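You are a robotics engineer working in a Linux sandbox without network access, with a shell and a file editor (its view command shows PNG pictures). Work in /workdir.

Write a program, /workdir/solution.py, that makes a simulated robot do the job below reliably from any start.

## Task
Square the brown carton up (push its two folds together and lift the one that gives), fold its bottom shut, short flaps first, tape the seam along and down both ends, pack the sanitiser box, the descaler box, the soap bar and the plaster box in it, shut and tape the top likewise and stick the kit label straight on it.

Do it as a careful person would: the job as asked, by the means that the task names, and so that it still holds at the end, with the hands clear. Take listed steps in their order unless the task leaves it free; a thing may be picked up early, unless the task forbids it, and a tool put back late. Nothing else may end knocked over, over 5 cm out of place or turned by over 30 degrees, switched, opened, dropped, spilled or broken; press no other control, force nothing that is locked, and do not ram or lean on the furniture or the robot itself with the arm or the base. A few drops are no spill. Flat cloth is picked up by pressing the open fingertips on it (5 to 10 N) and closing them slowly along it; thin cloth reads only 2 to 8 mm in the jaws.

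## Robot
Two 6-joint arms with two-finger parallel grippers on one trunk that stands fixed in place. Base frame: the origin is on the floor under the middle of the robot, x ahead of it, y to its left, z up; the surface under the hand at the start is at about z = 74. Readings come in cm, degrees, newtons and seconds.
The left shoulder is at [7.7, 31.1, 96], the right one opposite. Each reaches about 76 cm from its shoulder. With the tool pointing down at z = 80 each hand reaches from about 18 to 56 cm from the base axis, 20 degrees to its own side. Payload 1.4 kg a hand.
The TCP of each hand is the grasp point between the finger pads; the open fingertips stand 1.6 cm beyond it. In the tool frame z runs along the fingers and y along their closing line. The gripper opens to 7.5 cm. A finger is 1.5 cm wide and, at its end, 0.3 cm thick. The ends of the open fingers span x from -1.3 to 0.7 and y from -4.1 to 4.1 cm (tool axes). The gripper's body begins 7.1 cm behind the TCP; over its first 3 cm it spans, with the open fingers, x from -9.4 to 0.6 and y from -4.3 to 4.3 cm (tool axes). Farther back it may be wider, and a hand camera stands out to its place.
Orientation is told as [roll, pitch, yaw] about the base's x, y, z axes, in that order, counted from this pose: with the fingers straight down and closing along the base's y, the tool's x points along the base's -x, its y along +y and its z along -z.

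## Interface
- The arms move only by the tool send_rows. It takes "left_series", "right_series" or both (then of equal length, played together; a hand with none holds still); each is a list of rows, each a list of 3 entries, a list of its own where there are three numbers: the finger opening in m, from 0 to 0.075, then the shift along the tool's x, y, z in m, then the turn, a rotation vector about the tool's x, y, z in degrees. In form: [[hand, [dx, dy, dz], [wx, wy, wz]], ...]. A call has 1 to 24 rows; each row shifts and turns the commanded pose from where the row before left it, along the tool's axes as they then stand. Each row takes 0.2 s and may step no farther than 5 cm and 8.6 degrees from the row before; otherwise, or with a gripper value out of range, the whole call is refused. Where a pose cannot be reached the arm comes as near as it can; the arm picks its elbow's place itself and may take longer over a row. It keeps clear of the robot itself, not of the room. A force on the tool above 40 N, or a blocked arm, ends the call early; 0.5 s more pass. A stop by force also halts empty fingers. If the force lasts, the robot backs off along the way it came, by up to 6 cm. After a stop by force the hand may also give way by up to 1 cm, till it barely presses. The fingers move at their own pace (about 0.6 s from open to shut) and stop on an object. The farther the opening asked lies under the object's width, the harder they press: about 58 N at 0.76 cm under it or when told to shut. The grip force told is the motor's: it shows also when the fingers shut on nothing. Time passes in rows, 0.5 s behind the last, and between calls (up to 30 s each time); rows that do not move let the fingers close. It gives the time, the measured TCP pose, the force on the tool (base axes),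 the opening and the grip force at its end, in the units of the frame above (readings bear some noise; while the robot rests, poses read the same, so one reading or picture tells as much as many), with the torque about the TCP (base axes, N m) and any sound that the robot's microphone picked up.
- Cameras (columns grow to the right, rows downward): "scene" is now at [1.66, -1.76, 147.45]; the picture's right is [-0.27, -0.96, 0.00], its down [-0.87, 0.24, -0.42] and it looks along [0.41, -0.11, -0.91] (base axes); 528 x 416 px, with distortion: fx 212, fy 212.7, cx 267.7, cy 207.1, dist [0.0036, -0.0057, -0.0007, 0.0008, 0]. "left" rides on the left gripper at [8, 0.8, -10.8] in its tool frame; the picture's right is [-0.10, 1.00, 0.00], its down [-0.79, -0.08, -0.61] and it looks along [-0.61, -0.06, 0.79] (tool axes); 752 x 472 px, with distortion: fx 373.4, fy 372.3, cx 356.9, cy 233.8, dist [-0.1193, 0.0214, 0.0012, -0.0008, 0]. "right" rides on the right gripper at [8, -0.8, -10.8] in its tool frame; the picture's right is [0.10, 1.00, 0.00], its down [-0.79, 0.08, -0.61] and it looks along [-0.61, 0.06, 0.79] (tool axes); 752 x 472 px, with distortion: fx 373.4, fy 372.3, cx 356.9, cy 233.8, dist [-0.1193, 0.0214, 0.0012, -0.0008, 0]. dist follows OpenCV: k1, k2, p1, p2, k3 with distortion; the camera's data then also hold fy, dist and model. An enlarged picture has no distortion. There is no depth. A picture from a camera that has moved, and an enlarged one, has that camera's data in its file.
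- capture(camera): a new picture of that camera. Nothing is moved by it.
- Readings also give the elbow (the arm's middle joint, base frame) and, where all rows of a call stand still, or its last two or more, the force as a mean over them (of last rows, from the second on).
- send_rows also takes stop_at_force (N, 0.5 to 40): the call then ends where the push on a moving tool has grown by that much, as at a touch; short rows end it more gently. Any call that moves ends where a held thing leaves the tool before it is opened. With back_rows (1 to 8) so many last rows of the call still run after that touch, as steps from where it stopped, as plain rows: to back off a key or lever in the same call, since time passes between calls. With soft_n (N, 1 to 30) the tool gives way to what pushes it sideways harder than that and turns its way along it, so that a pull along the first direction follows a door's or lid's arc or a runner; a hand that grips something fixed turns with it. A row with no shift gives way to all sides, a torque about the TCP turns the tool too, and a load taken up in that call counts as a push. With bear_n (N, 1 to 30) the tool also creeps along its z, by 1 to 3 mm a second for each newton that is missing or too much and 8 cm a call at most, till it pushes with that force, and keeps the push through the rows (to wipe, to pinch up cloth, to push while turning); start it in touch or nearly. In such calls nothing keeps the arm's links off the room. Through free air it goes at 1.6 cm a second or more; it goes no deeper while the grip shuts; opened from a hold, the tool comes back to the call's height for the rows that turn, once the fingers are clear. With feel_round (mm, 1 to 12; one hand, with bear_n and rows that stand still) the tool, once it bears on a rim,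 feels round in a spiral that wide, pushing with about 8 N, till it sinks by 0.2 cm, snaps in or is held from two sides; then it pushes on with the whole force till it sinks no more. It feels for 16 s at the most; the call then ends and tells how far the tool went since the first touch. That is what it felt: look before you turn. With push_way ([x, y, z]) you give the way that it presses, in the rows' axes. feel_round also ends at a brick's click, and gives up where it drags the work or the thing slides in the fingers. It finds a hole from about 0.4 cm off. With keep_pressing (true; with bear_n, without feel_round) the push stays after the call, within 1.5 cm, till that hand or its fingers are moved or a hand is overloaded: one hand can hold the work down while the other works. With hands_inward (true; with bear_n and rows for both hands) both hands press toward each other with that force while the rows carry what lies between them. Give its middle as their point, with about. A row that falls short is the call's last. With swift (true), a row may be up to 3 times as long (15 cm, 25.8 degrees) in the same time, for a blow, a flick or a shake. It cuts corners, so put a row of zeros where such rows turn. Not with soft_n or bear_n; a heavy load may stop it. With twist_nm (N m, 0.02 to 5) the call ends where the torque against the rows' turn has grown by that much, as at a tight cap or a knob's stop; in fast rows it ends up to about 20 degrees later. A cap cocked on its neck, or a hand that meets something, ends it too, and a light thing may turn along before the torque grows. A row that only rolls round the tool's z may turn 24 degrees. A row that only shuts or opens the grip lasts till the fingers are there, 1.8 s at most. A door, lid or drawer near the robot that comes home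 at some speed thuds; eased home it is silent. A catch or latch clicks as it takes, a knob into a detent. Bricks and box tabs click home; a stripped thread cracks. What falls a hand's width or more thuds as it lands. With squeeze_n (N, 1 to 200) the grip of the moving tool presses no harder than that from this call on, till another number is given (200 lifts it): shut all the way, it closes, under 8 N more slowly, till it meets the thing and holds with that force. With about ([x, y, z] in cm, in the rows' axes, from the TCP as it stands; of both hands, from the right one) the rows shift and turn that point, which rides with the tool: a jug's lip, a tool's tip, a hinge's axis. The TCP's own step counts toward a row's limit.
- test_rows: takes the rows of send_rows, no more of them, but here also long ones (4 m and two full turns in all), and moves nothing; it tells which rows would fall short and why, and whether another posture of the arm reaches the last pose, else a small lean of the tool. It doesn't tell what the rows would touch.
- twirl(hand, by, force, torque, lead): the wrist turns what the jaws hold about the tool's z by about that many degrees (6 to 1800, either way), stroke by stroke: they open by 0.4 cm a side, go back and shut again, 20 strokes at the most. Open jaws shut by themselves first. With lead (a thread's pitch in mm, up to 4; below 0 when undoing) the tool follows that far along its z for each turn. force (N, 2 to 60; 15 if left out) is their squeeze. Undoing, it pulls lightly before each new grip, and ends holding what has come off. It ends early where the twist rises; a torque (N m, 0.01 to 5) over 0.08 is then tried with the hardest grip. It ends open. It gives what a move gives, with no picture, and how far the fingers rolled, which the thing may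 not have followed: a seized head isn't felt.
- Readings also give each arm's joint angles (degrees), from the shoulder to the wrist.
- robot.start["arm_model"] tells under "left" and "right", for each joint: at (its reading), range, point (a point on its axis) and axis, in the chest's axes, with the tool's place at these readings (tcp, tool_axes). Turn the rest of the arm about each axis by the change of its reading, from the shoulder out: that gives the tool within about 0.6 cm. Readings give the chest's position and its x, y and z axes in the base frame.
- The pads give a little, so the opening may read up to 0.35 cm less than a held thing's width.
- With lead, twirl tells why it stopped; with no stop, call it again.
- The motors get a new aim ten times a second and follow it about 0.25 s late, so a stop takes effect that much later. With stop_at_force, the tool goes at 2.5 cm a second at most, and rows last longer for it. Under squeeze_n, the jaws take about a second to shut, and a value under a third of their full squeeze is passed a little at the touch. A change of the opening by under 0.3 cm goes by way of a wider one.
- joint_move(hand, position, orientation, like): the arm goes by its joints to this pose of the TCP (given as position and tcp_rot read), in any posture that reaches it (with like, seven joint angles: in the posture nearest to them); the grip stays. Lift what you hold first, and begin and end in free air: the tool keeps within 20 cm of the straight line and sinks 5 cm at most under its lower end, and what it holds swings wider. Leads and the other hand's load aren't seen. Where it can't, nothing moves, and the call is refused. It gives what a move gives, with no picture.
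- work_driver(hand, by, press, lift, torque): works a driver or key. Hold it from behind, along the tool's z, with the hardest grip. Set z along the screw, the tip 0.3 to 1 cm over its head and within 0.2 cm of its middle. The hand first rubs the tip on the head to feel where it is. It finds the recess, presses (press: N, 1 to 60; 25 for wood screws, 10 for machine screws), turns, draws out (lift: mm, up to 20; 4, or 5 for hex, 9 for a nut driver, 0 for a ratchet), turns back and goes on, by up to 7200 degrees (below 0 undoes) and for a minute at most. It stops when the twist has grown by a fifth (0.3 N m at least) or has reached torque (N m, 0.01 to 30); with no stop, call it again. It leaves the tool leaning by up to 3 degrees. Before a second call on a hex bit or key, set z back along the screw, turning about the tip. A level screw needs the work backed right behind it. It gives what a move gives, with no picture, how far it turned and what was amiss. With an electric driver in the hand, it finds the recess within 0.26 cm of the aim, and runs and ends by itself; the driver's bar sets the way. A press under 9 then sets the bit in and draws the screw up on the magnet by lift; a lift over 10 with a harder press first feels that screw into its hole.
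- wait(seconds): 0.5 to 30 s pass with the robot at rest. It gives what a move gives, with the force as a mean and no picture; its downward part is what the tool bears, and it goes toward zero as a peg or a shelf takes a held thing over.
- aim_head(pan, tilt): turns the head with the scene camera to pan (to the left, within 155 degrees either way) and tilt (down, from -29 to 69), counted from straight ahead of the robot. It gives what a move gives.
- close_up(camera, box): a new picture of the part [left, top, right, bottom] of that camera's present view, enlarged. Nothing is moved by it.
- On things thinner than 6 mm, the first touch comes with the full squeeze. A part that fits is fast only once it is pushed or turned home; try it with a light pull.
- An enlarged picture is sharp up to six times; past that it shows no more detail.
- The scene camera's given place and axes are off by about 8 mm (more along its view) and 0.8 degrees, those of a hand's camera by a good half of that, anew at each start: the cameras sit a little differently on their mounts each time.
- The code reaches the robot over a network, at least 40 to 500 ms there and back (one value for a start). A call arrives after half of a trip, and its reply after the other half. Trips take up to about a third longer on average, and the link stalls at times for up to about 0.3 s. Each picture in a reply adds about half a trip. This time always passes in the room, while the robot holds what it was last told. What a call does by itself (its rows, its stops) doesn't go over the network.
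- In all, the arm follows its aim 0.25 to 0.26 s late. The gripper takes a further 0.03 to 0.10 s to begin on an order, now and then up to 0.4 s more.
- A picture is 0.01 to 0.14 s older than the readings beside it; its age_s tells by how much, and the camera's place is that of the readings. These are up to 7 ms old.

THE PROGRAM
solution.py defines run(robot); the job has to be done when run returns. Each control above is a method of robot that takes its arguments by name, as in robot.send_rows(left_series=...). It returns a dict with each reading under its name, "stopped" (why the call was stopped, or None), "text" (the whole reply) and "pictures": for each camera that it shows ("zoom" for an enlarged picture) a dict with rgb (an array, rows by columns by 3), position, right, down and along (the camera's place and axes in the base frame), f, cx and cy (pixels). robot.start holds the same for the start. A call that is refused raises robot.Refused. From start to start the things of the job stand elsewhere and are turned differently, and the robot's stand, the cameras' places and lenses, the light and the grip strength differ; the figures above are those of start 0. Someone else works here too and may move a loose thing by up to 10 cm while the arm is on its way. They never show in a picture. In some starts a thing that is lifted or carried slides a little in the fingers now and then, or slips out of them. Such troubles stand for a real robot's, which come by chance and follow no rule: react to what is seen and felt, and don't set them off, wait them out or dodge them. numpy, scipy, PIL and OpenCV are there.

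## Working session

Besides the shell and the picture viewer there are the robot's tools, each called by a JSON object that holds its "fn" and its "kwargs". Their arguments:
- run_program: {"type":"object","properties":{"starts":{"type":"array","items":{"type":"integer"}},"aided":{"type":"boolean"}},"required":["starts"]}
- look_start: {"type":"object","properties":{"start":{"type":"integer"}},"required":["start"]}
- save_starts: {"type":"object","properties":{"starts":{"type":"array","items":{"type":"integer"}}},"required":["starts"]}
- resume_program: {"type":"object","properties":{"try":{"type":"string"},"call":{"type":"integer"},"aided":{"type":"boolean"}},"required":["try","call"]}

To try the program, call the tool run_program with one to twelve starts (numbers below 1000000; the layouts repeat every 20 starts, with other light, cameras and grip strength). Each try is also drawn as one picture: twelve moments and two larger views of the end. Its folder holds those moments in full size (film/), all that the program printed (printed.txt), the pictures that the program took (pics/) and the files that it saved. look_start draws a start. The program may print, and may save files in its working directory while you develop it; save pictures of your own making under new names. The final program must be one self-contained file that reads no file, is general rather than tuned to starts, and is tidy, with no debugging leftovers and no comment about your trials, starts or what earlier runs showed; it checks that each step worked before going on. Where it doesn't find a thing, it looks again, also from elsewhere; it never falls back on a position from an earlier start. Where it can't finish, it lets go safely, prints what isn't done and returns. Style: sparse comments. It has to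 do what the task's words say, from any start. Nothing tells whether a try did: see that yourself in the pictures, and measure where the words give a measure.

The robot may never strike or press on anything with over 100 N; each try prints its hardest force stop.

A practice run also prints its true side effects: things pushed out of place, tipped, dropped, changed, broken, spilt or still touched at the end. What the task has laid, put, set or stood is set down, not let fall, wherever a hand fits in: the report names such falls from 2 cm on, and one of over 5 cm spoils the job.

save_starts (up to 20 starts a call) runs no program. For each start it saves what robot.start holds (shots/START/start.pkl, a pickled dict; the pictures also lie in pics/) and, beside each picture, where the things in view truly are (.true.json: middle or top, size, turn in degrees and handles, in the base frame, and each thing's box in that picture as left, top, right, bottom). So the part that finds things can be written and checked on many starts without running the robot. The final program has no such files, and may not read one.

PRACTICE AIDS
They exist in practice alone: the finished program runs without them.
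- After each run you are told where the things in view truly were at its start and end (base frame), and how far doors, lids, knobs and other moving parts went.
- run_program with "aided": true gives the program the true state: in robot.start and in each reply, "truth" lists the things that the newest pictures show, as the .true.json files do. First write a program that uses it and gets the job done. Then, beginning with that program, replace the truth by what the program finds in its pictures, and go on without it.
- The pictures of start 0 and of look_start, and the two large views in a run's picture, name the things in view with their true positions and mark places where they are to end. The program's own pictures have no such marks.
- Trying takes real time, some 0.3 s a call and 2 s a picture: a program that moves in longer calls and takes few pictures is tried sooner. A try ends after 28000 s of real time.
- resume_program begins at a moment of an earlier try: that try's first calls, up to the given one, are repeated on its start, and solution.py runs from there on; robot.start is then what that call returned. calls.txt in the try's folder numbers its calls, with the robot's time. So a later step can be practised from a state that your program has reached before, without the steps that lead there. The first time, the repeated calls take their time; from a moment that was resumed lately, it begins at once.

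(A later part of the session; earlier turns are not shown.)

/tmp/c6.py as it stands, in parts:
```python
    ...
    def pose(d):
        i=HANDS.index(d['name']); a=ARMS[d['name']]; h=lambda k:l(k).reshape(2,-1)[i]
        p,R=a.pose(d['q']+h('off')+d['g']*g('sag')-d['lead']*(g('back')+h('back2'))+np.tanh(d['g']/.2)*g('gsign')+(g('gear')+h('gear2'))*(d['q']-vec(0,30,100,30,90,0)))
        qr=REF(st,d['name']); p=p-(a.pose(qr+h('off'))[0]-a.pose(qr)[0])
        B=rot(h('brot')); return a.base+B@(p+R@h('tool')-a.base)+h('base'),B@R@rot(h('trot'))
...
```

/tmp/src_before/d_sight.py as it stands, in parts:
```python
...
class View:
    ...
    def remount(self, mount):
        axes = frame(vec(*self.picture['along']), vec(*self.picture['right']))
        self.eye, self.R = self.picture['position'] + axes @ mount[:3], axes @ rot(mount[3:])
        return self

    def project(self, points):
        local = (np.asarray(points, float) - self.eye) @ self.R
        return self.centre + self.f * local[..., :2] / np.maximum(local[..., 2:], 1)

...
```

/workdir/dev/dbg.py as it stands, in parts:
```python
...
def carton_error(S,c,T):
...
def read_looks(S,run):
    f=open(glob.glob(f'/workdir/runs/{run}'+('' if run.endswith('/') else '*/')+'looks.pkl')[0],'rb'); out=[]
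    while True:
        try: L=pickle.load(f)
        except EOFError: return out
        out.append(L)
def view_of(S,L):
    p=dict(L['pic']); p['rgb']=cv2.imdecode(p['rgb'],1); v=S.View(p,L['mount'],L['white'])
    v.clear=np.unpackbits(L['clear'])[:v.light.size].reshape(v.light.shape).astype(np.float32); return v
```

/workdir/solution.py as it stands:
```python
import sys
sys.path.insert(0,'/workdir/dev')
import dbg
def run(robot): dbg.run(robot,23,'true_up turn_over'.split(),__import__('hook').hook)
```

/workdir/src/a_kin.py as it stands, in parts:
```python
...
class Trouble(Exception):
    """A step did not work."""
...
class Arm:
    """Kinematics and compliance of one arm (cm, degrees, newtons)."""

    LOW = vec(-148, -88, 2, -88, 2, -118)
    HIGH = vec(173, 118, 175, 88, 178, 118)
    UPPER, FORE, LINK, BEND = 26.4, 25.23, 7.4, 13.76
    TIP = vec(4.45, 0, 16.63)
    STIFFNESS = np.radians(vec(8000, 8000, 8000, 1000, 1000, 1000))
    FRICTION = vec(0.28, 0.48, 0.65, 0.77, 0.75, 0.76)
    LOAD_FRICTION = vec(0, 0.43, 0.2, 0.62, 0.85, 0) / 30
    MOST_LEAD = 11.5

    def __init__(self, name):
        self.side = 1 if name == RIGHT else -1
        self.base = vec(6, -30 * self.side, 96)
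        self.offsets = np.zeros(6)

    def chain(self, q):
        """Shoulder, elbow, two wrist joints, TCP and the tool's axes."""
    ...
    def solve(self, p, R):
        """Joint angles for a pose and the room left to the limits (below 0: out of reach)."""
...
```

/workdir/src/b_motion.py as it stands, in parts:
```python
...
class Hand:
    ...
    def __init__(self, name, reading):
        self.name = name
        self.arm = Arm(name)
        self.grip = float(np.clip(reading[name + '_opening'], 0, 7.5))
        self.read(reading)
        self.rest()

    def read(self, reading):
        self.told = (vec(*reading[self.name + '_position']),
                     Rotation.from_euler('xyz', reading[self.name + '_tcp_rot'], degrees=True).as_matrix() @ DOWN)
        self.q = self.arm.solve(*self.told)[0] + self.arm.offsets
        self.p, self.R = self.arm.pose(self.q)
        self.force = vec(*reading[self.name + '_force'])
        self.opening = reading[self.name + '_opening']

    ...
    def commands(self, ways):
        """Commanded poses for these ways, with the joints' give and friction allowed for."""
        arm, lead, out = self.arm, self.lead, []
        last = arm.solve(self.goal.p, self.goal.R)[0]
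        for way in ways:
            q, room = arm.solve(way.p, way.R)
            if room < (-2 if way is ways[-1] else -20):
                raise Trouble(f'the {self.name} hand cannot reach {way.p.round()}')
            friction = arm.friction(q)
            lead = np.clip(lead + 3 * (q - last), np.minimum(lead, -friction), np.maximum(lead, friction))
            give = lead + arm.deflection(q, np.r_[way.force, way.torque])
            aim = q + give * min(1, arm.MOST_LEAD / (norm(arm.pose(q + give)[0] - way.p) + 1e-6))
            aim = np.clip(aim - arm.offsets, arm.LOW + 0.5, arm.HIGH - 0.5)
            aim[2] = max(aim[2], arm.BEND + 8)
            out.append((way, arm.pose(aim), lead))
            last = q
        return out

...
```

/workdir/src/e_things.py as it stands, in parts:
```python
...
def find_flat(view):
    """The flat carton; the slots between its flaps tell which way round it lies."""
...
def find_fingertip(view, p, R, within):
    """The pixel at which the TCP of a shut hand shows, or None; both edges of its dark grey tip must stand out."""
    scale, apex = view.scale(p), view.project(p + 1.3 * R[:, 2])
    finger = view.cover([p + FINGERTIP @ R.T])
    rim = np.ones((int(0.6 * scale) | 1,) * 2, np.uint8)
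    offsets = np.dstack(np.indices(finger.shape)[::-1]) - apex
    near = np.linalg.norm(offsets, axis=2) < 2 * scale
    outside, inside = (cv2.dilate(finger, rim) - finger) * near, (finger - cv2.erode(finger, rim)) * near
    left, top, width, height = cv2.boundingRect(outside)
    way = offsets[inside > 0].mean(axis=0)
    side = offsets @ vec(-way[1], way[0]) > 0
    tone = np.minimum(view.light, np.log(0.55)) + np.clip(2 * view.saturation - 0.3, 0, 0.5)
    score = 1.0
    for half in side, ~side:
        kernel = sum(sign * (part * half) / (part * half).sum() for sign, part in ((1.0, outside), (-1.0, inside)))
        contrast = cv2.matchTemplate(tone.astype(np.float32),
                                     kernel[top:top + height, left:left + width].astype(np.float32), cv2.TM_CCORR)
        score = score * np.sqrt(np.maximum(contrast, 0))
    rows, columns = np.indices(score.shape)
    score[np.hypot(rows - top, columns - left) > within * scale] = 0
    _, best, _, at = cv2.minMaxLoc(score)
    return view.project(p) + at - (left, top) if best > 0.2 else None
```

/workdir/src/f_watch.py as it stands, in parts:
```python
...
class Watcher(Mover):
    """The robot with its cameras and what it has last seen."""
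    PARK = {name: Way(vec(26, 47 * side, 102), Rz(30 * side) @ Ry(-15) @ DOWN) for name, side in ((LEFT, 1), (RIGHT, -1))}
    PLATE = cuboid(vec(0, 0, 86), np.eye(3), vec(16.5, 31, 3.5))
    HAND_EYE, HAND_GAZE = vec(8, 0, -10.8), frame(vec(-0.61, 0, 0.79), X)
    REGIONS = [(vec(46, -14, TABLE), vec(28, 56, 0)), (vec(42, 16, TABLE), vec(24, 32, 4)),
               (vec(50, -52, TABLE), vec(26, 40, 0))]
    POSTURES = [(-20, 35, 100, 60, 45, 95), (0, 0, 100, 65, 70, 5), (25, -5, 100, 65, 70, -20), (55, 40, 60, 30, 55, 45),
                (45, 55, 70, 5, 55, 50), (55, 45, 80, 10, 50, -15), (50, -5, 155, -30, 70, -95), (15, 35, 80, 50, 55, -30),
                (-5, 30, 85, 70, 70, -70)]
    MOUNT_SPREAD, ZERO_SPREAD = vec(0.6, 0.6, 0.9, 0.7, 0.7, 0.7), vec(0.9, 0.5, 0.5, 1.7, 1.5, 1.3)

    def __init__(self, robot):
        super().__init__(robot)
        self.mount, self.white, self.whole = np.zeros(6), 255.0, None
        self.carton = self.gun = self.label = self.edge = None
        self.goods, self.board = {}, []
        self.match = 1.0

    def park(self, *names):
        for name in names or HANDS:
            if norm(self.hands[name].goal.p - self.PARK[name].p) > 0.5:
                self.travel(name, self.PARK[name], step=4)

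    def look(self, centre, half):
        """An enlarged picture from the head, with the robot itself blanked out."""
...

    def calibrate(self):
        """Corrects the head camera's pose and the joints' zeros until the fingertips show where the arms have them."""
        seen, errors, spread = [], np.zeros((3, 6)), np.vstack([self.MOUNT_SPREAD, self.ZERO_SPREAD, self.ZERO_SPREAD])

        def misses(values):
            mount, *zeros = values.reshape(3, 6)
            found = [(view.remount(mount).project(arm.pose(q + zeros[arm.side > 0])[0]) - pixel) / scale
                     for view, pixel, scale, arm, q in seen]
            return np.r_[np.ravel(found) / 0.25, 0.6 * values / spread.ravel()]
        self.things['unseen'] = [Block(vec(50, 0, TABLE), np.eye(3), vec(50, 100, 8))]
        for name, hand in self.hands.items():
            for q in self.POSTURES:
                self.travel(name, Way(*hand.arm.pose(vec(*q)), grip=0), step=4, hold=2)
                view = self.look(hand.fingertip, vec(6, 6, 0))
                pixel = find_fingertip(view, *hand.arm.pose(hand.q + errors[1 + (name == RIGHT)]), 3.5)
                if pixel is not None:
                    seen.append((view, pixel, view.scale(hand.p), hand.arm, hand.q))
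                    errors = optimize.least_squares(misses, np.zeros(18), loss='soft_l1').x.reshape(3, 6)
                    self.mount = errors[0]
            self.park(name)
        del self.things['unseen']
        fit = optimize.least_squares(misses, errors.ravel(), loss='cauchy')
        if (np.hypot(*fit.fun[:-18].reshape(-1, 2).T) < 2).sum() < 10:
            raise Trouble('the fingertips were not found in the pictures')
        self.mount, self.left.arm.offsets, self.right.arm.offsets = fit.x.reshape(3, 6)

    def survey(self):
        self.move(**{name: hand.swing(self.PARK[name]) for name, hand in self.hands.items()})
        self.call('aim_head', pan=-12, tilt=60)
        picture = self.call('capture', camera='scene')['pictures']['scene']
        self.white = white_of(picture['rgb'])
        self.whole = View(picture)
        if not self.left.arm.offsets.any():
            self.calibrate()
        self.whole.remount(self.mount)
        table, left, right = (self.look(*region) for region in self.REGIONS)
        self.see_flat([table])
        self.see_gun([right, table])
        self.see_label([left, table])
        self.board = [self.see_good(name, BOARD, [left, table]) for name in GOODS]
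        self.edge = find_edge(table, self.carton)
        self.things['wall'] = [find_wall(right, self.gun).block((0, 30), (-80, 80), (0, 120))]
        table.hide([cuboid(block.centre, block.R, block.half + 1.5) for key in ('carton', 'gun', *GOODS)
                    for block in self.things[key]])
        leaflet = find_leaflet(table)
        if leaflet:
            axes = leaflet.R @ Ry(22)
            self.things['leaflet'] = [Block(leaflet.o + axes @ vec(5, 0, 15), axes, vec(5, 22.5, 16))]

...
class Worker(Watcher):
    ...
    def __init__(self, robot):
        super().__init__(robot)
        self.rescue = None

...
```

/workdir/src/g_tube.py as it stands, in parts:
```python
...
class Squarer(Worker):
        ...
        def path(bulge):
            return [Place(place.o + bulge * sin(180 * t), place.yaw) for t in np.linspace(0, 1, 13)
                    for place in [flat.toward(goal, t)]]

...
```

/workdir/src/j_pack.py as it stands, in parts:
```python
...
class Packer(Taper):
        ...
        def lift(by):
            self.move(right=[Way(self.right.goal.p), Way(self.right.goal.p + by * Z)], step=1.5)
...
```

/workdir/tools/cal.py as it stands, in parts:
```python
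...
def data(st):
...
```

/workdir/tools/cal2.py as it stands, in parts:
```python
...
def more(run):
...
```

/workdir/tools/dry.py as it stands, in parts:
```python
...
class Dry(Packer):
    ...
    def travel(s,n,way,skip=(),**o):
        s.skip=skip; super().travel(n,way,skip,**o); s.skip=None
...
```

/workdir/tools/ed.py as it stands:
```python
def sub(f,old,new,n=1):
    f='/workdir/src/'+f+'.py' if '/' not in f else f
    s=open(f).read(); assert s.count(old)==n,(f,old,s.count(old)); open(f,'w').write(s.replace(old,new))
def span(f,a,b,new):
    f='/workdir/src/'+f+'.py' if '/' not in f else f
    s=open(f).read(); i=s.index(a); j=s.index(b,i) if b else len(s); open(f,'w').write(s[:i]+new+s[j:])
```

```bash
cd /workdir; cat dev/dbg.py dev/hook.py tools/go.sh tools/log.sh tools/cal.py; ls runs | tail -20
```

```text
# development only: runs src/*.py with logging, step marks and resume
import json, glob, pickle, os, sys, types, copy, time, traceback, numpy as np, cv2
import warnings; warnings.simplefilter("ignore",UserWarning)
np.set_printoptions(precision=1,suppress=True,linewidth=220)
def load(src='/workdir/src'):
    S=types.ModuleType('sol'); sys.modules['sol']=S
    for f in sorted(glob.glob(src+'/*.py')): exec(compile(open(f).read(),f,'exec'),S.__dict__)
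    return S
def names(truth): return {t['name'].replace('brown carton','').strip() or 'C':t for t in truth or []}
def carton_error(S,c,T):
    "mean offset of the true hinges in the carton's place, yaw error, true corner, true flaps by side"
    pan=c.panels(); n=len(pan)//4; H=[pan[n*k+1][0]+pan[n*k+1][1]/2 for k in range(4)]; d=[]; F=[None]*4; dy=[]
    for k,t in T.items():
        if 'flap' not in k: continue
        p=np.array(t['pivot'])
        if (p-c.middle)@c.axes[:,2]<0: continue
        long='front' in k or 'back' in k
        s=min((1,3) if long else (0,2),key=lambda s:S.norm(p-H[s])); d.append(c.R.T@(p-H[s])); F[s]=round(t['now'])
        if long: dy.append(S.wrap(S.bearing(t['axis'])-c.yaw,180))
    lw=T.get('left wall',{}).get('now'); bw=T.get('back wall',{}).get('now'); lw=lw if lw is not None else None if bw is None else 180-bw
    return (np.mean(d,0) if d else np.full(3,np.nan)),(np.mean(dy) if dy else np.nan),lw,F
def true_pose(S,T):
    import dbg_old
    try: c,R=dbg_old.pose(T); return f'C{c} {S.wrap(S.bearing(R[:,0]),180):.0f} up{R[:,1].round(1)}'
    except Exception: return ''
def run(robot,last=99,verbose=(),hook=None):
    S=load(); log=open('log.txt','w'); looks=open('looks.pkl','wb'); G=types.SimpleNamespace(n=0,step='',T={},clock=0,k=0,i=0)
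    def P(*a): print(*a,file=log,flush=True)
    S.print=lambda *a:(P('!!',*a),print(*a)); S.P=P; S.G=G
    def wrap(cls,name):
        def deco(f):
            old=getattr(cls,name); new=lambda s,*a,**k:f(old,s,*a,**k); new.__name__=name; setattr(cls,name,new)
        return deco
    @wrap(S.Body,'call')
    def _(old,s,c,**k):
        r=old(s,c,**k); G.n+=1; G.clock=r.get('clock',G.clock)
        if r.get('truth') is not None: G.T=names(r['truth'])
        for l in r.get('text','').split('\n'):
            if l.startswith('heard'): P('   ',G.n,l[:80])
        return r
    @wrap(S.Body,'play')
    def _(old,s,plans,**o):
        try: return old(s,plans,**o)
        finally:
            if G.step in verbose or s.reply.get('stopped'):
                for n,pl in plans.items():
                    h=s.hands[n]; w=pl[-1][0]; c=s.carton.local if s.carton and s.carton.stance!='lying' else (lambda p:p)
                    P('  ',G.n,n[0].upper(),c(w.p),'err',c(h.p)-c(w.p),S.rotvec(h.R@w.R.T).round(),'F',h.force.round(),'o',h.opening,
                      *([' '.join(''.join(w[0] for w in k.split())+'=%.0f'%t['now'] for k,t in G.T.items() if 'now' in t and abs(t['now'])>4),true_pose(S,G.T)] if n==list(plans)[0] and s.carton else []))
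    @wrap(S.Watcher,'look')
    def _(old,s,c,h):
        v=old(s,c,h); p=dict(v.picture); p['rgb']=cv2.imencode('.png',p['rgb'])[1]; G.k+=1
        pickle.dump(dict(k=G.k,n=G.n,i=G.i,step=G.step,by=sys._getframe(2).f_code.co_name,pic=p,mount=s.mount,white=s.white,clear=np.packbits(v.clear>0),T=G.T,carton=s.carton,
                         hands={n:(h.p,h.R,h.opening) for n,h in s.hands.items()}),looks); looks.flush()
        return v
    def tell(s,c,tag):
        d,dy,lw,F=carton_error(S,c,G.T)
        P(f'   {tag}#{G.k} {c.stance[:3]}',c.values.round().astype(int),f'm={s.match:.2f}',*(['err',d,round(dy,1) if dy==dy else '',lw,F] if G.T else []))
    for name,tag in ('see_flat','flat'),('see_carton','see'),('refit','refit'):
        @wrap(S.Watcher,name)
        def _(old,s,*a,tag=tag,**k):
            c=old(s,*a,**k); tell(s,c,tag); return c
    @wrap(S.Watcher,'seek')
    def _(old,s,what,*a,**k):
        f=old(s,what,*a,**k); key={'tape gun':'red tape gun','label':'kit label'}.get(what,what); t=G.T.get(key)
        if what!='flat carton': P(f'   {what}#{G.k}',f.o[:2],round(f.yaw),*(['err',(np.array(t.get('handles',[t['centre']])[0])-f.o)[:2],round(S.wrap(t['yaw']+90*(what=='label')-f.yaw,180))] if t else []))
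        return f
    @wrap(S.Watcher,'calibrate')
    def _(old,s):
        try: old(s)
        finally: P('   cal',s.mount,s.left.arm.offsets,s.right.arm.offsets)
    @wrap(S.Folder,'press')
    def _(old,s,name,flap,*a,**k):
        try: return old(s,name,flap,*a,**k)
        finally: h=s.hands[name]; P('   press',name[0],round(flap.angle(h.fingertip)),'r',round(S.norm(h.fingertip-flap.hinge),1),'f',round(S.norm(h.goal.force),1),*carton_error(S,s.carton,G.T))
    if hook: hook(S,G,P,wrap)
    job=S.Packer(robot); first=0; r=robot.start; states={}
    if r['clock']>0:
        found=[(f,st) for f in sorted(glob.glob('/workdir/runs/*/states.pkl'),reverse=True)[:40] for key,st in pickle.load(open(f,'rb')).items()
               if abs(key[0]-r['clock'])<20 and (np.allclose(key[1],r['left_position']+r['right_position'],atol=.6) if 'left_position' in r else True)]
        f,(first,G.n,d)=min(found,key=lambda x:abs(x[1][2]['clock']-r['clock'])); job.__dict__.update(d); P('resumed',f,first)
    steps=[s for _,part in S.plan(job) for s in part]
    for G.i,step in list(enumerate(steps))[first:last+1]:
        G.step=step[0].__name__; P('==',G.i,G.step,*step[1:],'call',G.n,'t',round(G.clock)); t0=time.time()
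        try: job.insist(*step)
        except S.Trouble as t: P('GAVE UP',t); break
        except Exception: P(traceback.format_exc()); return
        job.call('wait',seconds=.5)
        d={k:v for k,v in job.__dict__.items() if k not in('robot','reply','rescue')}; d['clock']=G.clock
        w=d['whole']=copy.copy(d['whole']); w.__dict__={k:v for k,v in w.__dict__.items() if k in('size','f','centre','eye','R')}
        states[(G.clock,tuple(job.left.p)+tuple(job.right.p))]=pickle.loads(pickle.dumps((G.i+1,G.n,d))); pickle.dump(states,open('states.pkl','wb'))
    P('== end call',G.n,'t',round(G.clock))
    if hasattr(G,'after'): G.after(job)
def read_looks(S,run):
    f=open(glob.glob(f'/workdir/runs/{run}'+('' if run.endswith('/') else '*/')+'looks.pkl')[0],'rb'); out=[]
    while True:
        try: L=pickle.load(f)
        except EOFError: return out
        out.append(L)
def view_of(S,L):
    p=dict(L['pic']); p['rgb']=cv2.imdecode(p['rgb'],1); v=S.View(p,L['mount'],L['white'])
    v.clear=np.unpackbits(L['clear'])[:v.light.size].reshape(v.light.shape).astype(np.float32); return v
import numpy as np
def hook(S,G,P,wrap):
    def gun(s,grasp,tag):
        t=G.T.get('red tape gun')
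        if not t: return P('   gun',tag,'unseen')
        est=grasp.points(s.right,np.array([[0,0,0],[9.4,1.7,0]])); c=s.carton
        d=[c.R.T@(np.array(p)-e) for p,e in zip((t['handles'][0],t['centre']),est)]
        P('   gun',tag,'err handle',d[0],'centre',d[1],'roller b',round(d[0][1]+(d[1][1]-d[0][1])*23.3/9.4,1),t['yaw'],t['tilt'])
    @wrap(S.Taper,'sight_gun')
    def _(old,s,grasp,*a,**k):
        s.look(grasp.points(s.right,S.vec(12,0,0)),S.vec(12,12,8)); gun(s,grasp,f'#{G.k} before'); g=old(s,grasp,*a,**k)
        if g is not grasp: gun(s,g,'after')
        G.grasp=g; return g
    @wrap(S.Body,'move')
    def _(old,s,*a,**k):
        import sys
        old(s,*a,**k)
        if sys._getframe(2).f_code.co_name=='roll' and getattr(S,'ROLL',1):
            import dbg
            c=s.carton; h=s.right; g=G.grasp; goal=h.goal.p+(S.GUN_ROLLER-g.p)@g.R@h.goal.R.T; t=G.T.get('red tape gun'); tb=''
            if t: a0,a1=c.local(t['handles'][0]),c.local(t['centre']); tb=round(a0[1]+(a1[1]-a0[1])*23.3/9.4,1)
            P('    roll',c.local(goal)[::2]-(0,c.top),'is',c.local(g.points(h,S.GUN_ROLLER))-(0,0,c.top),'true b',tb,'carton',dbg.carton_error(S,c,G.T)[0])
#!/bin/bash
# go.sh last "verbose steps": write the dev runner as solution.py
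cat > /workdir/solution.py <<E
import sys
sys.path.insert(0,'/workdir/dev')
import dbg
def run(robot): dbg.run(robot,${1:-99},'$2'.split(),__import__('hook').hook)
E
#!/bin/bash
# log.sh [n]: logs of the last n runs
for d in $(ls -d /workdir/runs/* | tail -${1:-1}); do echo "## $(basename $d)"; grep -v -e "${X:-^$}" $d/log.txt | sed 's/  */ /g;s/\[ /[/g;s/ \]/]/g;s/None/-/g'; done
import sys; sys.path.insert(0,'/workdir/tools'); from looks import *; import pickle
ARMS={n:Arm(n) for n in HANDS}
TIPS=np.array([(x,y,1.6) for x in (.6,-.5) for y in (-.3,.3)])
def data(st):
    f=f'/tmp/cal{st}.pkl'
    try: return pickle.load(open(f,'rb'))
    except FileNotFoundError: pass
    D=pickle.load(open(f'/workdir/runs/103_start{st}/data.pkl','rb')); Ls={L['k']:L for L in dbg.read_looks(S,f'103_start{st}/')}; ims=[]
    for d in D:
        if d['kind']=='see':
            v=dbg.view_of(S,Ls[d['k']]); d['pixel']=find_fingertip(v,d['p'],d['R'],2.5); d['mount']=Ls[d['k']]['mount']
            im=draw(v); c=v.project(d['p']); 
            if d['pixel'] is not None:
                cv2.polylines(im,[cv2.convexHull((v.project(d['p']+FINGERTIP@d['R'].T)+d['pixel']-c).round().astype(np.int32))],1,(0,255,0),2)
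            x,y=c.round().astype(int); ims.append(np.pad(im,((150,150),(150,150),(0,0)))[y+40:y+260,x+40:x+260])
            v.__dict__={k:x for k,x in v.__dict__.items() if k in('size','f','centre','eye','R','picture')}; v.picture={k:x for k,x in v.picture.items() if k!='rgb'}; d['view']=v
    show(ims,11,name=f'cal{st}'); pickle.dump(D,open(f,'wb')); return D
def low(p,R): return (p+TIPS@R.T)[:,2].min()-TABLE
if __name__=='__main__':
  for st in 6,0,15:
    D=data(st); print('start',st)
    for n in HANDS:
        print(n[0],'touch',np.array([low(d['p'],d['R']) for d in D if d['kind']=='touch' and d['name']==n]),np.array([low(*ARMS[n].pose(d['q2'])) for d in D if d['kind']=='touch' and d['name']==n]),[int(d['hit']) for d in D if d['kind']=='touch' and d['name']==n])
        print(n[0],'see',np.array([norm(d['pixel']-d['view'].project(d['p']))/d['view'].scale(d['p']) if d['pixel'] is not None else -1 for d in D if d['kind']=='see' and d['name']==n]))
099_start13
099_start16
099_start17
099_start18
099_start4
099_start6
099_start7
099_start8
100_start2
101_start0
101_start15
101_start6
101_start8
102_start6
103_start0
103_start15
103_start6
104_start0
104_start15
104_start6
```

```bash
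cd /workdir; cat > /tmp/e1.py <<'E'
from ed import *
sub('a_kin',"""        self.side = 1 if name == RIGHT else -1
        self.base = vec(6, -30 * self.side, 96)
        self.offsets = np.zeros(6)
""","""        self.side = 1 if name == RIGHT else -1
        self.base = vec(6, -30 * self.side, 96)
        self.offsets = offsets
        self.base = self.base + self.pose(self.HOME)[0] - self.pose(self.HOME + offsets)[0]
""")
sub('a_kin',"def __init__(self, name):\n        self.side","def __init__(self, name, offsets=np.zeros(6)):\n        self.side")
sub('a_kin','''    """Kinematics and compliance of one arm (cm, degrees, newtons)."""
''','''    """Kinematics and compliance of one arm (cm, degrees, newtons).

    The joints lie off their motors' readings by offsets, which leave the TCP where it is read in the home posture."""
''')
sub('a_kin',"    UPPER, FORE,","    HOME = vec(0, 30, 100, 50, 90, 0)\n    UPPER, FORE,")
sub('b_motion',"        self.arm = Arm(name)\n","        self.arm = self.motors = Arm(name)\n")
sub('b_motion',"self.arm.solve(*self.told)[0] + self.arm.offsets","self.motors.solve(*self.told)[0] + self.arm.offsets")
sub('b_motion',"out.append((way, arm.pose(aim), lead))","out.append((way, self.motors.pose(aim), lead))")
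span('f_watch',"    def calibrate(self):","    def survey(self):",'''    def calibrate(self):
        """Corrects the head camera's pose and the joints' zeros until the fingertips show where the arms have them."""
        seen, errors = [], np.zeros(18)
        spread = np.r_[self.MOUNT_SPREAD, self.ZERO_SPREAD, self.ZERO_SPREAD]

        def arms(values):
            return {LEFT: Arm(LEFT, values[6:12]), RIGHT: Arm(RIGHT, values[12:])}

        def misses(values):
            true = arms(values)
            found = [(view.remount(values[:6]).project(true[name].pose(q + true[name].offsets)[0]) - pixel) / scale
                     for view, pixel, scale, name, q in seen]
            return np.r_[np.ravel(found) / 0.25, 0.5 * values / spread]
        self.things['unseen'] = [Block(vec(50, 0, TABLE), np.eye(3), vec(50, 100, 8))]
        for name, hand in self.hands.items():
            for q in self.POSTURES:
                self.travel(name, Way(*hand.arm.pose(vec(*q)), grip=0), step=4, hold=2)
                view, arm = self.look(hand.fingertip, vec(6, 6, 0)), arms(errors)[name]
                pixel = find_fingertip(view, *arm.pose(hand.q + arm.offsets), 3.5)
                if pixel is not None:
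                    seen.append((view, pixel, view.scale(hand.p), name, hand.q))
                    errors = optimize.least_squares(misses, np.zeros(18), loss='soft_l1').x
                    self.mount = errors[:6]
            self.park(name)
        del self.things['unseen']
        fit = optimize.least_squares(misses, errors, loss='cauchy')
        if (np.hypot(*fit.fun[:-18].reshape(-1, 2).T) < 2).sum() < 10:
            raise Trouble('the fingertips were not found in the pictures')
        self.mount = fit.x[:6]
        self.left.arm, self.right.arm = arms(fit.x).values()

''')
sub('f_watch',"vec(0.9, 0.5, 0.5, 1.7, 1.5, 1.3)","vec(0.5, 0.45, 0.45, 1.8, 1.8, 1.8)")
sub('e_things',"return view.project(p) + at - (left, top) if","return view.project(p + 0.15 * R[:, 2]) + at - (left, top) if")
E
cat tools/ed.py; PYTHONPATH=tools python /tmp/e1.py; cat tools/looks.py | head -30
```

```text
def sub(f,old,new,n=1):
    f='/workdir/src/'+f+'.py' if '/' not in f else f
    s=open(f).read(); assert s.count(old)==n,(f,old,s.count(old)); open(f,'w').write(s.replace(old,new))
def span(f,a,b,new):
    f='/workdir/src/'+f+'.py' if '/' not in f else f
    s=open(f).read(); i=s.index(a); j=s.index(b,i) if b else len(s); open(f,'w').write(s[:i]+new+s[j:])
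# looks.py run cols k... : sheet of saved looks with the hidden parts tinted and the true/kept carton drawn
import sys; sys.path.insert(0,'/workdir/dev'); import dbg; S=dbg.load(); globals().update({k:v for k,v in S.__dict__.items() if not k.startswith('__')})
def show(ims,cols,w=None,name='a'):
    ims=[i if i.ndim==3 else np.dstack([i]*3) for i in ims]; ims=[i if i.dtype==np.uint8 else (np.clip(i,0,1)*255).astype(np.uint8) for i in ims]
    w=w or min(528,1400//cols); ims=[cv2.resize(i,(w,w*i.shape[0]//i.shape[1]),interpolation=cv2.INTER_AREA) for i in ims]; h=max(i.shape[0] for i in ims)
    A=np.zeros((h*((len(ims)+cols-1)//cols),w*cols,3),np.uint8)
    for n,i in enumerate(ims): A[n//cols*h:n//cols*h+i.shape[0],n%cols*w:n%cols*w+w]=i
    cv2.imwrite(f'/workdir/view/{name}.png',A[...,::-1])
def draw(v,c=None,tag='',col=(255,255,0)):
    im=(np.clip(v.rgb*1.2,0,1)*255).astype(np.uint8); im[...,2][v.clear==0]//=2
    if c:
        p,w=c.lines(v.eye,c.panels())
        for a,b in zip(v.project(p-w/4),v.project(p+w/4)): cv2.line(im,a.round().astype(int).tolist(),b.round().astype(int).tolist(),col,1)
    cv2.putText(im,tag,(5,24),0,.8,(255,0,0),2); return im
if __name__=='__main__':
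    Ls=dbg.read_looks(S,sys.argv[1]); ims=[]
    for k in sys.argv[3:]:
        bare=k.endswith('b'); k=int(k.rstrip('b')); k=k if k>0 else len(Ls)+1+k
        ims.append(draw(dbg.view_of(S,Ls[k-1]),None if bare else Ls[min(k,len(Ls)-1)]['carton'],f"{k} {Ls[k-1]['by']}"))
    show(ims,int(sys.argv[2]))
```

```bash
cd /workdir; cat > /tmp/c7.py <<'E'
import sys; sys.path.insert(0,'/workdir/tools'); from cal2 import *
for st in 6,0,15:
    a=data(st); s2,pts=more(f'104_start{st}'); to=[d for d in a if d['kind']=='touch' and low(d['p'],d['R'])<1]; s1=[d for d in a if d['kind']=='see' and d['pixel'] is not None]
    spread=np.r_[Watcher.MOUNT_SPREAD,Watcher.ZERO_SPREAD,Watcher.ZERO_SPREAD]
    arms=lambda v:{LEFT:Arm(LEFT,v[6:12]),RIGHT:Arm(RIGHT,v[12:])}
    def P(v,d): A=arms(v)[d['name']]; return A.pose(d['q']+A.offsets)
    def miss(v,D):
        return [(d['view'].remount(v[:6]).project(p-.15*R[:,2])-d['pixel'])/d['view'].scale(p) for d in D for p,R in [P(v,d)]]
    f=lambda v:np.r_[np.ravel(miss(v,s2))/.25,.5*v/spread]
    x=optimize.least_squares(f,np.zeros(18),loss='soft_l1').x; x=optimize.least_squares(f,x,loss='cauchy').x
    print(st,x[:6],x[6:12],x[12:]); print(' cal',np.round(10*np.hypot(*np.array(miss(x,s2)).T)).astype(int)); print(' other',np.round(10*np.hypot(*np.array(miss(x,s1)).T)).astype(int))
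    print(' touch',np.round([10*low(*P(x,d)) for d in to]).astype(int))
    print(' pts',' '.join('%d,%d'%tuple(np.round(10*(v.remount(x[:6]).lift(px,Pt[2])-Pt)[:2])) for v,px,Pt in pts))
E
python /tmp/c7.py
```

```text
6 [-0.1 -0.6 -0.1 -0.   0.3 -0.4] [-0.2 -0.   0.1  2.6 -2.7  0.2] [ 0.5  0.   0.1  2.5  0.7 -0.3]
 cal [0 1 0 0 1 2 1 1 0 1 1 0 1 0 2 1 1 0]
 other [2 2 1 1 3 2 2 0 3 3 2 1 4 3 2 2 3 3 0 2 1 3 3 2 1 1 2 1 4 1 1 0 3 4 3 3 1 3 1 2 1 1 3 4]
 touch [-1 -2 -1  2 -2 -1 -1 -1  0  0 -1  0 -1]
 pts 2,1 5,1 2,-3 7,-4 16,-1 1,3 1,1 4,2 1,0 1,1 0,1 1,2 1,2 1,1 0,3 1,1 3,0 2,1 1,1 1,1 1,3 3,1 1,3 1,1 1,1 5,2 3,-3 7,-3 16,-1 1,3 3,1 7,0 3,-4 7,-5 4,1 8,-1 1,-3 6,-6
0 [-0.5 -0.1  1.1 -0.3  0.   0.6] [ 0.5  0.2 -0.2 -3.2  0.8 -1. ] [-0.3  0.3  0.   1.3 -3.3 -0.4]
 cal [1 1 1 1 0 2 1 4 1 1 1 0 0 0 2 1 1 0]
 other [1 1 2 1 3 1 1 2 1 1 2 2 1 2 0 1 1 1 2 3 3 3 1 2 4 4 3 2 0 2 2 2 2 3 1 2 1 2 2 4 4 3 1 2]
 touch [-1 -1 -1  0 -1 -1 -1 -1 -1 -2 -2 -1 -3 -1]
 pts 2,0 7,-1 1,-6 6,-7 1,1 0,1 7,-4 2,-5 6,2 1,1 0,0 1,0 2,2 1,0 1,0 0,0 0,0 1,2 0,0 0,2 0,-1 3,0 1,0 0,0 0,-1 1,2 3,0 0,2 0,-1 2,0 7,-1 1,-6 6,-7 2,1 0,1 2,0 7,0 2,-6 6,-6 1,1 0,1 2,1 7,1 1,-5 6,-6 2,1 0,1
15 [-0.3 -0.3  0.9  0.3  0.8 -0.1] [-0.   0.  -0.1 -0.2 -1.  -1.8] [ 0.1  0.1  0.1  1.4 -1.6  0.5]
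 cal [ 0  1  0  1  0  2  2 31  0  0  2  0  1  1  2  1  1  0]
 other [2 1 1 0 2 2 0 1 1 1 1 3 0 3 4 2 2 1 0 1 0 2 4 3 0 0 1 2 2 1 2 1 2 1 1 1 2 2 0 2 2 2 3 4]
 touch [-1  1  0  0  2  1  1  0 -2 -1 -1 -1 -2  0]
 pts 1,-2 0,1 7,-1 6,3 2,3 13,-3 0,1 3,2 0,1 0,1 -1,1 0,0 0,2 0,1 -1,2 0,0 3,1 19,18 -1,1 0,0 3,0 2,1 -1,3 0,0 1,-1 1,3 7,-2 7,2 2,3 13,-3 1,-3 2,0 6,-5 8,-2 1,-1 6,-2 -1,-6 5,-9
```

```bash
cd /workdir; cat >> /tmp/c7.py <<'E'
    Ls=dbg.read_looks(S,f'104_start{st}/')
    for L in [L for L in Ls if L['by']=='seek'][:14]:
        v=dbg.view_of(S,L).remount(x[:6]); c=find_flat(v) if v.f<1700 else None
        if c: print('  flat',L['k'],round(v.f),c.values[:3],*[np.round(e*10) for e in dbg.carton_error(S,c,L['T'])[:2]])
E
python /tmp/c7.py | grep flat; X="box#\|bar#\|label#\|gun#" tools/log.sh 3 | cut -c1-200 | head -70
```

```text
  flat 22 782 [ 42.9 -15.4 -70.2] [-1. -2. -1.] 1.0
  flat 23 797 [ 43.1 -15.4 110.1] [nan nan nan] nan
  flat 26 1611 [49.9 -7.8 17.6] [-68. -71.   8.] -878.0
  flat 29 782 [ 42.9 -15.4 -70.3] [-1. -2. -1.] 2.0
  flat 31 828 [ 48.1 -19.9 -82. ] [-1. -3. -1.] 0.0
  flat 33 828 [ 48.4 -19.8 -86.1] [-2. -4. -1.] 1.0
  flat 35 840 [ 48.2 -19.6 -86. ] [-2. -3. -1.] 0.0
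  flat 37 840 [ 51.7 -19.6 -88.3] [-2. -3. -1.] 0.0
  flat 39 869 [ 51.7 -19.6 -88.2] [-2. -3. -1.] -1.0
  flat 41 828 [ 48.8 -19.3 -93.9] [-1. -3. -1.] 5.0
  flat 22 757 [ 42.8 -21.  -89. ] [-1. -2. -1.] 2.0
  flat 23 756 [ 43.  -21.2  91.6] [4. 4. 8.] -5.0
  flat 26 1694 [  47.4  -16.1 -178.8] [ 27.  28. -10.] 899.0
  flat 28 1507 [ 47.9 -15.8   2.7] [ 14. -68.   8.] 884.0
  flat 29 752 [ 42.8 -21.1 -89. ] [-1. -2. -1.] 2.0
  flat 31 788 [ 47.4 -21.2 -88.4] [-1. -2. -1.] 1.0
  flat 33 794 [ 47.3 -21.1 -88.4] [-1. -2. -1.] 1.0
  flat 35 794 [ 47.2 -20.9 -88.4] [-3. -2. -1.] 2.0
  flat 22 753 [43.5 -9.5 14.4] [-1.  1. -0.] 1.0
  flat 23 792 [ 37.5  -5.8 105. ] [nan nan nan] nan
  flat 29 753 [43.5 -9.5 14.3] [-1.  1. -0.] 1.0
  flat 31 719 [ 39.7 -12.3 -36.6] [-2.  1. -0.] -3.0
  flat 33 797 [ 47.6 -13.6 -76.1] [-3. -1. -1.] 5.0
  flat 35 797 [ 47.9 -13.7 -83.8] [-2. -2. -1.] 1.0
  flat 37 802 [ 50.8 -13.  -84.6] [-3. -2. -1.] 3.0
  flat 39 834 [ 50.8 -13.  -84.7] [-3. -1. -1.] 4.0
  flat 41 828 [ 47.5 -13.6 -88.8] [-3. -2. -1.] -1.0
## 104_start0
== 0 survey call 0 t 0
 cal [-1.1 0.1 2.3 -0.4 1. 2.2] [1.9 0.7 0.1 -2.1 0.6 -0.8] [-2.5 1.1 0.2 2.3 -3.6 -1.2]
 flat#22 lyi [42 -22 -91 4 0 0 0 0] m=0.95 err [-0.6 0.6 -0.1] 2.0 2.0 [-, 0, -, 0]
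== 1 choose_spot call 52 t 113
== 2 crack call 53 t 114
 flat#29 lyi [42 -22 -91 4 0 0 0 0] m=0.95 err [-0.6 0.6 -0.1] 2.0 2.0 [-, 0, -, 0]
 flat#31 lyi [47 -22 -90 4 0 0 0 0] m=0.95 err [-0.7 0.7 -0.1] 1.9 2.0 [-, 0, -, 0]
 74 L [45.9 -20.9 76.3] err [-0. 0.1 -0.8] [0. 0. 0.] F [0. -1. 1.] o 0.0 bw=178 C[47.2 -19.7 72.] -88 up[1. 0. 0.]
!! crack, try 1: a move was stopped: stopped in row 3 (left hand): the arm was blocked (hand on something outside); the commanded pose is now the measured one
 flat#33 lyi [46 -22 -90 4 0 0 0 0] m=0.95 err [-0.6 0.7 -0.1] 1.9 2.0 [-, 0, -, 0]
 93 L [45.8 -20.7 76.3] err [-0. 0.3 -0.9] [1. 1. 1.] F [0. 1. 0.] o 0.0 bw=178 C[47.1 -19.6 72.] -88 up[1. 0. 0.]
!! crack, try 2: a move was stopped: stopped in row 3 (left hand): the arm was blocked (hand on something outside); the commanded pose is now the measured one
 flat#35 lyi [46 -22 -90 4 0 0 0 0] m=0.95 err [-0.8 0.9 -0.1] 2.0 2.0 [-, 0, -, -]
 113 L [45.6 -20.6 76.3] err [-0.2 -0.1 -0.8] [-0. 1. 0.] F [-0. -0. -0.] o 0.01 bw=178 C[46.9 -19.4 72.] -88 up[1. 0. -0.]
!! crack, try 3: a move was stopped: stopped in row 3 (left hand): the arm was blocked (hand on something outside); the commanded pose is now the measured one
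GAVE UP 'crack' failed 3 times
== end call 122 t 278
## 104_start15
== 0 survey call 0 t 0
 cal [-0.4 0.1 1.6 -0. 1.1 0.4] [0.3 0.6 0.2 0.7 -1.2 -2.1] [-0.9 0.6 0.4 2.3 -1.7 -0.4]
 flat#22 lyi [43 -10 14 4 0 0 0 0] m=0.95 err [0.8 -0.1 -0.] 0.7 2.0 [0, -, -, 0]
== 1 choose_spot call 52 t 101
== 2 crack call 53 t 102
 flat#29 lyi [43 -10 14 4 0 0 0 0] m=0.95 err [0.8 -0.1 -0.] 0.9 2.0 [0, -, -, 0]
 flat#31 lyi [39 -12 -37 4 0 0 0 0] m=0.95 err [0.4 0.6 -0.] 0.4 - [0, 1, -, 0]
 flat#33 lyi [47 -14 -77 4 0 0 0 0] m=0.95 err [-0.2 1. -0.1] 1.2 2.0 [-, 0, -, -]
 flat#35 lyi [47 -14 -84 4 0 0 0 0] m=0.95 err [-0.3 1. -0.1] 0.7 2.0 [-, 0, -, -]
 95 R [33.4 -20.2 74.4] err [-0.1 -0. 0.8] [-0. -0. -0.] F [-1. -0. 4.] o 0.0 bw=178 C[47.8 -13.2 73.3] -76 up[1. 0.1 0.2]
!! crack, try 1: the fingertip has not found the flap's edge
 flat#39 lyi [50 -13 -85 4 0 0 0 0] m=0.95 err [-0.4 1. -0.1] 1.1 - [-, 0, -, -]
!! crack, try 2: the left hand cannot reach [51. -5. 87.]
 flat#43 lyi [47 -14 -90 4 0 0 0 0] m=0.95 err [-0.4 0.9 -0.1] 0.7 2.0 [-, 0, -, -]
 134 R [32.7 -18.8 74.4] err [-0.1 -0.1 0.8] [-0. -0. -0.] F [0. -1. 4.] o 0.01 bw=178 C[47.5 -13.1 73.3] -81 up[1. 0. 0.2]
!! crack, try 3: the fingertip has not found the flap's edge
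GAVE UP 'crack' failed 3 times
== end call 144 t 322
## 104_start6
== 0 survey call 0 t 0
 cal [0.4 0.2 0.2 -0.4 0.4 -0.5] [-0.6 0.6 0.4 3.3 -2.9 -0.5] [0.2 0.5 0.3 3.4 0.7 -0.6]
 flat#22 lyi [41 -16 -70 4 0 0 0 0] m=0.95 err [0.2 1.3 -0.1] 0.1 2.0 [-, 0, -, 0]
== 1 choose_spot call 52 t 99
== 2 crack call 53 t 100
 flat#29 lyi [41 -16 -70 4 0 0 0 0] m=0.95 err [0.3 1.3 -0.1] 0.0 2.0 [-, 0, -, 0]
 flat#31 lyi [46 -20 -82 4 0 0 0 0] m=0.95 err [-0. 1.3 -0.1] 0.2 2.0 [-, 0, -, 0]
 flat#33 lyi [47 -20 -86 4 0 0 0 0] m=0.95 err [-0.2 1.3 -0.1] 0.5 2.0 [-, 0, -, -]
 89 L [46.1 -18.9 76.3] err [-0.3 -0.1 -0.5] [1. 0. -0.] F [1. 0. 1.] o 0.0 bw=178 C[48. -18.5 72.] -86 up[1. 0.1 0.]
!! crack, try 1: a move was stopped: stopped in row 5 (left hand): the arm was blocked (hand on something outside); the commanded pose is now the measured one
 flat#35 lyi [47 -20 -86 4 0 0 0 0] m=0.95 err [-0.2 1.5 -0.1] 0.4 2.0 [-, 0, -, -]
 109 R [33. -25.5 74.4] err [-0.8 -0.1 1.] [-0. 1. -0.] F [0. -1. 3.] o 0.0 bw=178 C[48. -18.5 71.9] -86 up[1. 0.1 0.]
!! crack, try 2: the fingertip has not found the flap's edge
 flat#39 lyi [50 -20 -88 4 0 0 0 0] m=0.95 err [-0.4 1.4 -0.1] 0.1 2.0 [-, 0, -, -]
 flat#41 lyi [47 -20 -94 4 0 0 0 0] m=0.95 err [-0.4 1.4 -0.1] 0.7 2.0 [-, 0, -, -]
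 147 R [32.9 -23.3 74.4] err [-0.2 -0.2 0.9] [0. 0. -0.] F [-0. -1. 4.] o 0.0 bw=178 C[48.6 -18. 72.] 86 up[1. -0.1 -0.]
!! crack, try 3: the fingertip has not found the flap's edge
 152 L [49.8 -20.8 81.9] err [1.2 0.6 2.4] [-0. -6. 2.] F [1. -0. -1.] o 0.0 bw=178 C[51.4 -17.3 72.] -88 up[1. 0. -0.]
 152 R [36.9 -23.5 76.3] err [0.9 0.6 1.] [2. -2. 0.] F [-1. -0. 2.] o 0.0
GAVE UP 'crack' failed 3 times
== end call 157 t 333
```

```bash
cd /workdir; cat runs/102_start6/log.txt | sed 's/  */ /g' | cut -c1-190 | head -70; cat dev/probe.py | head -60; sed -n 72,76p runs/104_start0/calls.txt | cut -c1-300
```

```text
resumed /workdir/runs/101_start6/states.pkl 2
== end call 26 t 0
 flat#1 lyi [ 43 -16 -70 4 0 0 0 0] m=0.95 err [-0.5 0.1 -0.1] -0.0 2.0 [None, 0, None, 0]
 flat#3 lyi [ 46 -20 -80 4 0 0 0 0] m=0.95 err [-0.5 -0. -0.1] -0.1 2.0 [None, 0, None, 0]
lead 6 9.2 12.0 [0.1 5.7 2. 4.4 0.6 0.5] [-3.8 3.2 12.2] [ 0.2 -0.6 1.6]
lead 9 11.9 16.2 [0. 6.9 2.8 6.5 0.8 0.4] [-1.4 2. 15.2] [ 0.1 -0.6 1.5]
lead 10 12.7 17.5 [-0. 7.2 3.2 7.1 0.8 0.4] [-1.4 2.6 17.3] [ 0.1 -0.6 1.5]
lead 11 13.6 18.9 [-0. 7.6 3.5 7.7 0.8 0.3] [-2. 3.4 17. ] [ 0. -0.7 1.4]
lead 12 14.4 19.8 [0. 7.6 4.6 7.5 0.8 0.4] [-4. 4.3 18.4] [ 0.1 -0.6 1.3]
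 46 L [ 45.2 -19. 76.1] err [ 0.4 -0.8 2. ] [-2. -1. 0.] F [-1. 2. 5.] o 0.0 bw=178 C[ 45.9 -18.6 71.9] -80 up[1. 0.2 0. ]
STOP 13 stopped in row 1 (left hand): the arm was blocked (hand on something o
lead 16 8.3 10.2 [-0.3 7.1 3.3 -0.2 0.4 -0.5] [-1.1 0.8 22.8] [-0.8 0.3 0.1]
lead 17 8.7 10.9 [-0.3 7.4 3.5 0. 0.6 -0.4] [-0.9 0.9 22.8] [-0.8 0.3 0.1]
lead 18 9.1 11.4 [-0.3 7.7 3.7 0.1 0.5 -0.4] [-0.5 0.1 23.8] [-0.8 0.3 0.1]
lead 20 9.8 12.3 [-0.4 8.1 4.3 -0. 0.6 -0.5] [-1.9 0.5 26.2] [-0.9 0.4 -0.1]
lead 23 10.9 14.1 [-0.3 9.1 4.5 0.4 0.7 -0.4] [ 1.8 -0.5 27.5] [-1. 0.5 -0.2]
lead 9 8.8 12.0 [-0.4 5.6 2.2 2.4 -7.7 1.2] [-2. 4.7 7.2] [-0.1 -0.8 1.8]
lead 10 9.6 13.1 [-0.4 6. 2.4 2.7 -8.4 1.4] [-1.5 3.5 9.2] [-0.1 -0.8 1.8]
lead 11 10.3 14.2 [-0.4 6.4 2.5 3.1 -9.2 1.6] [-1.2 3.4 9.6] [-0. -0.8 1.8]
lead 12 11.0 15.4 [ -0.4 6.8 2.6 3.6 -10. 1.9] [-1.3 4.4 8.3] [-0. -0.8 1.8]
lead 13 11.7 16.5 [ -0.4 7.2 2.8 3.9 -10.7 2. ] [-2.6 3.2 8.1] [-0. -0.8 1.8]
lead 14 12.5 17.6 [ -0.4 7.6 3. 4.2 -11.4 2.2] [-1.6 3. 8.6] [-0. -0.8 1.8]
lead 15 13.2 18.7 [ -0.4 8. 3.2 4.5 -12.2 2.4] [-2. 3. 7.8] [-0. -0.8 1.8]
lead 16 13.9 19.8 [ -0.4 8.4 3.5 4.8 -12.9 2.6] [-1.4 3.2 9.2] [-0. -0.8 1.8]
lead 17 14.6 20.9 [ -0.4 8.8 3.7 5.2 -13.6 2.8] [-1.5 2.5 9.7] [-0. -0.8 1.8]
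lead 18 15.4 22.0 [ -0.4 9.2 3.9 5.5 -14.3 3. ] [-1.5 3.4 9.5] [-0. -0.8 1.8]
lead 20 16.8 24.2 [ -0.4 10. 4.3 6.1 -15.8 3.4] [-1.7 4. 9.6] [-0. -0.8 1.8]
lead 23 18.9 27.5 [ -0.4 11.1 4.9 7.1 -18. 4. ] [-1.7 3.2 8.7] [-0. -0.8 1.8]
 flat#4 lyi [ 46 -20 -80 4 0 0 0 0] m=0.95 err [-0.4 -0. -0.1] -0.0 2.0 [None, 0, None, 0]
R [ 38.8 -20.2 22.3] lean 12 12 F [-0.5 0.3 0.4] dq [ 0.1 -0.2 1.1 -0.9 1. 1.4]
R [ 35.9 -17.2 18.2] lean 9 10 F [ 0.6 -0.6 0.6] dq [-0.2 0. 0.8 -1.1 1.2 1.2]
R [ 32.8 -15. 14.3] lean 7 7 F [0.2 0. 0.6] dq [-0.1 -0. 1.3 -1.4 1.3 1.2]
R [ 29.3 -13.4 10.2] lean 4 5 F [-0.6 -1. 1.2] dq [-0. 0. 1.2 -1. 1.3 1.3]
R [ 25.7 -12.9 6.4] lean 2 2 F [ 0. -0.1 0.3] dq [-0.1 -0.1 1.2 -0.8 1.4 0.8]
R [ 22.1 -13.4 2.9] lean 1 0 F [ 0.8 -0.3 0.3] dq [-0.2 0.1 1.5 -1.5 1.3 0.9]
R [ 22.2 -13. 2.8] lean 0 0 F [ 0.2 -0.7 0. ] dq [-0.3 -0. 1.5 -0.8 1.2 -0.1]
R [ 22.1 -13.9 0.2] lean 5 0 F [-3.7 -2.5 7.4] dq [-0.1 1. -0.2 -4.3 0.9 1. ]
R [ 22. -13.8 0.2] lean 5 0 F [-6.4 -3.4 6.4] dq [-0. 0.7 -0.8 -7.1 -0.5 1.4]
R [ 22. -13.7 0.2] lean 5 0 F [-6.7 -2.4 6.7] dq [ 0. 0.5 -0.8 -8.2 -0.9 1.5]
R [ 22. -13.7 0.3] lean 1 6 F [-5. -6.2 10.5] dq [ -0.4 -0.5 0.6 -10.6 -3.1 0.6]
R [ 22. -13.7 0.4] lean 7 11 F [-6.8 -5.3 14.2] dq [ -0.2 0.5 0.3 -11.5 -3.2 0.9]
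R [ 22.1 -13.7 0.5] lean 12 17 F [-9.6 -7.4 23.7] dq [ -0. 1.3 0.5 -13.3 -3.3 1. ]
 103 R [ 34.7 -27.3 75.2] err [-1.8 0. 0.9] [0. 5. 0.] F [-0. -1. 0.] o 0.04 bw=178 C[ 45.9 -18.6 72. ] -80 up[1. 0.2 0. ]
a move was stopped: stopped in row 3 (right hand): the force on the tool passed its limit at 42 N (the readings are from after the stop); the commanded pose is now the measured one
import numpy as np, pickle
def hook(S,G,P,wrap):
    globals().update({k:v for k,v in S.__dict__.items() if not k.startswith('__')})
    def after(s):
        rng=np.random.default_rng(1); out=[]; eye=s.whole.eye
        for name,h in s.hands.items():
            sd=h.arm.side
            def sample(z):
                p=vec(rng.uniform(28,52),rng.uniform(-24,28) if sd<0 else rng.uniform(-52,-2),TABLE+z)
                R=lean(Rz(rng.uniform(-180,180))@X,rng.uniform(0,55),Rz(rng.uniform(-180,180))@X); return p,R
            ways=[]
            while len(ways)<22:
                p,R=sample(rng.uniform(4,20)); w=tip(p,R,grip=0)
                if s.ease(name,[w])<12: continue
                q=h.arm.solve(w.p,w.R)[0]; b=s.balls(name,q,0)[2*len(s.FINGER):]; d=unit(eye-p); r=b[:,:3]-p
                if (np.linalg.norm(np.cross(r,d),axis=1)-b[:,3]).min()<1.5 or abs(d@R[:,1])<.45: continue
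                foot=p-d*(p[2]-TABLE)/d[2]
                if s.gap([foot+k*d for k in (0,3,6,9)],('carton',))<3: continue
                ways.append((q,w))
            while ways:
                q,w=ways.pop(int(np.argmin([norm((q-h.q)*vec(2,2,2,1,1,1)) for q,_ in ways])))
                s.travel(name,w,hold=2,step=4); v=s.look(h.fingertip,vec(6,6,0)); out.append(dict(kind='see',name=name,k=G.k,q=h.q,p=h.p,R=h.R,lead=h.lead,j=s.reply.get(name+'_joint angles')))
            n=0
            while n<7:
                p,R=sample(0); w=tip(p,R,grip=0)
                if s.ease(name,[w,raised(w,4),raised(w,-2)],('table',))<11 or s.inside(p)<3: continue
                b=s.balls(name,h.arm.solve(w.p,w.R)[0],0)
                if (b[:,2]-b[:,3])[b[:,3]>.5].min()<TABLE+1.5: continue
                s.travel(name,raised(w,3),step=4); t=s.touch(name,raised(w,-2)); n+=1
                out.append(dict(kind='touch',name=name,q=h.q,p=h.p,R=h.R,hit=t,F=h.force))
                s.move(**{name:Way(h.p,force=-5*Z)},hold=2,step=1); out[-1].update(q2=h.q,F2=h.force)
                s.move(**{name:Way(h.p+5*Z)})
            s.park(name); pickle.dump(out,open('data.pkl','wb'))
    G.after=after
72 165.6 s send_rows
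73 167.1 s send_rows
74 169.0 s send_rows
75 170.0 s send_rows
76 171.0 s send_rows
```

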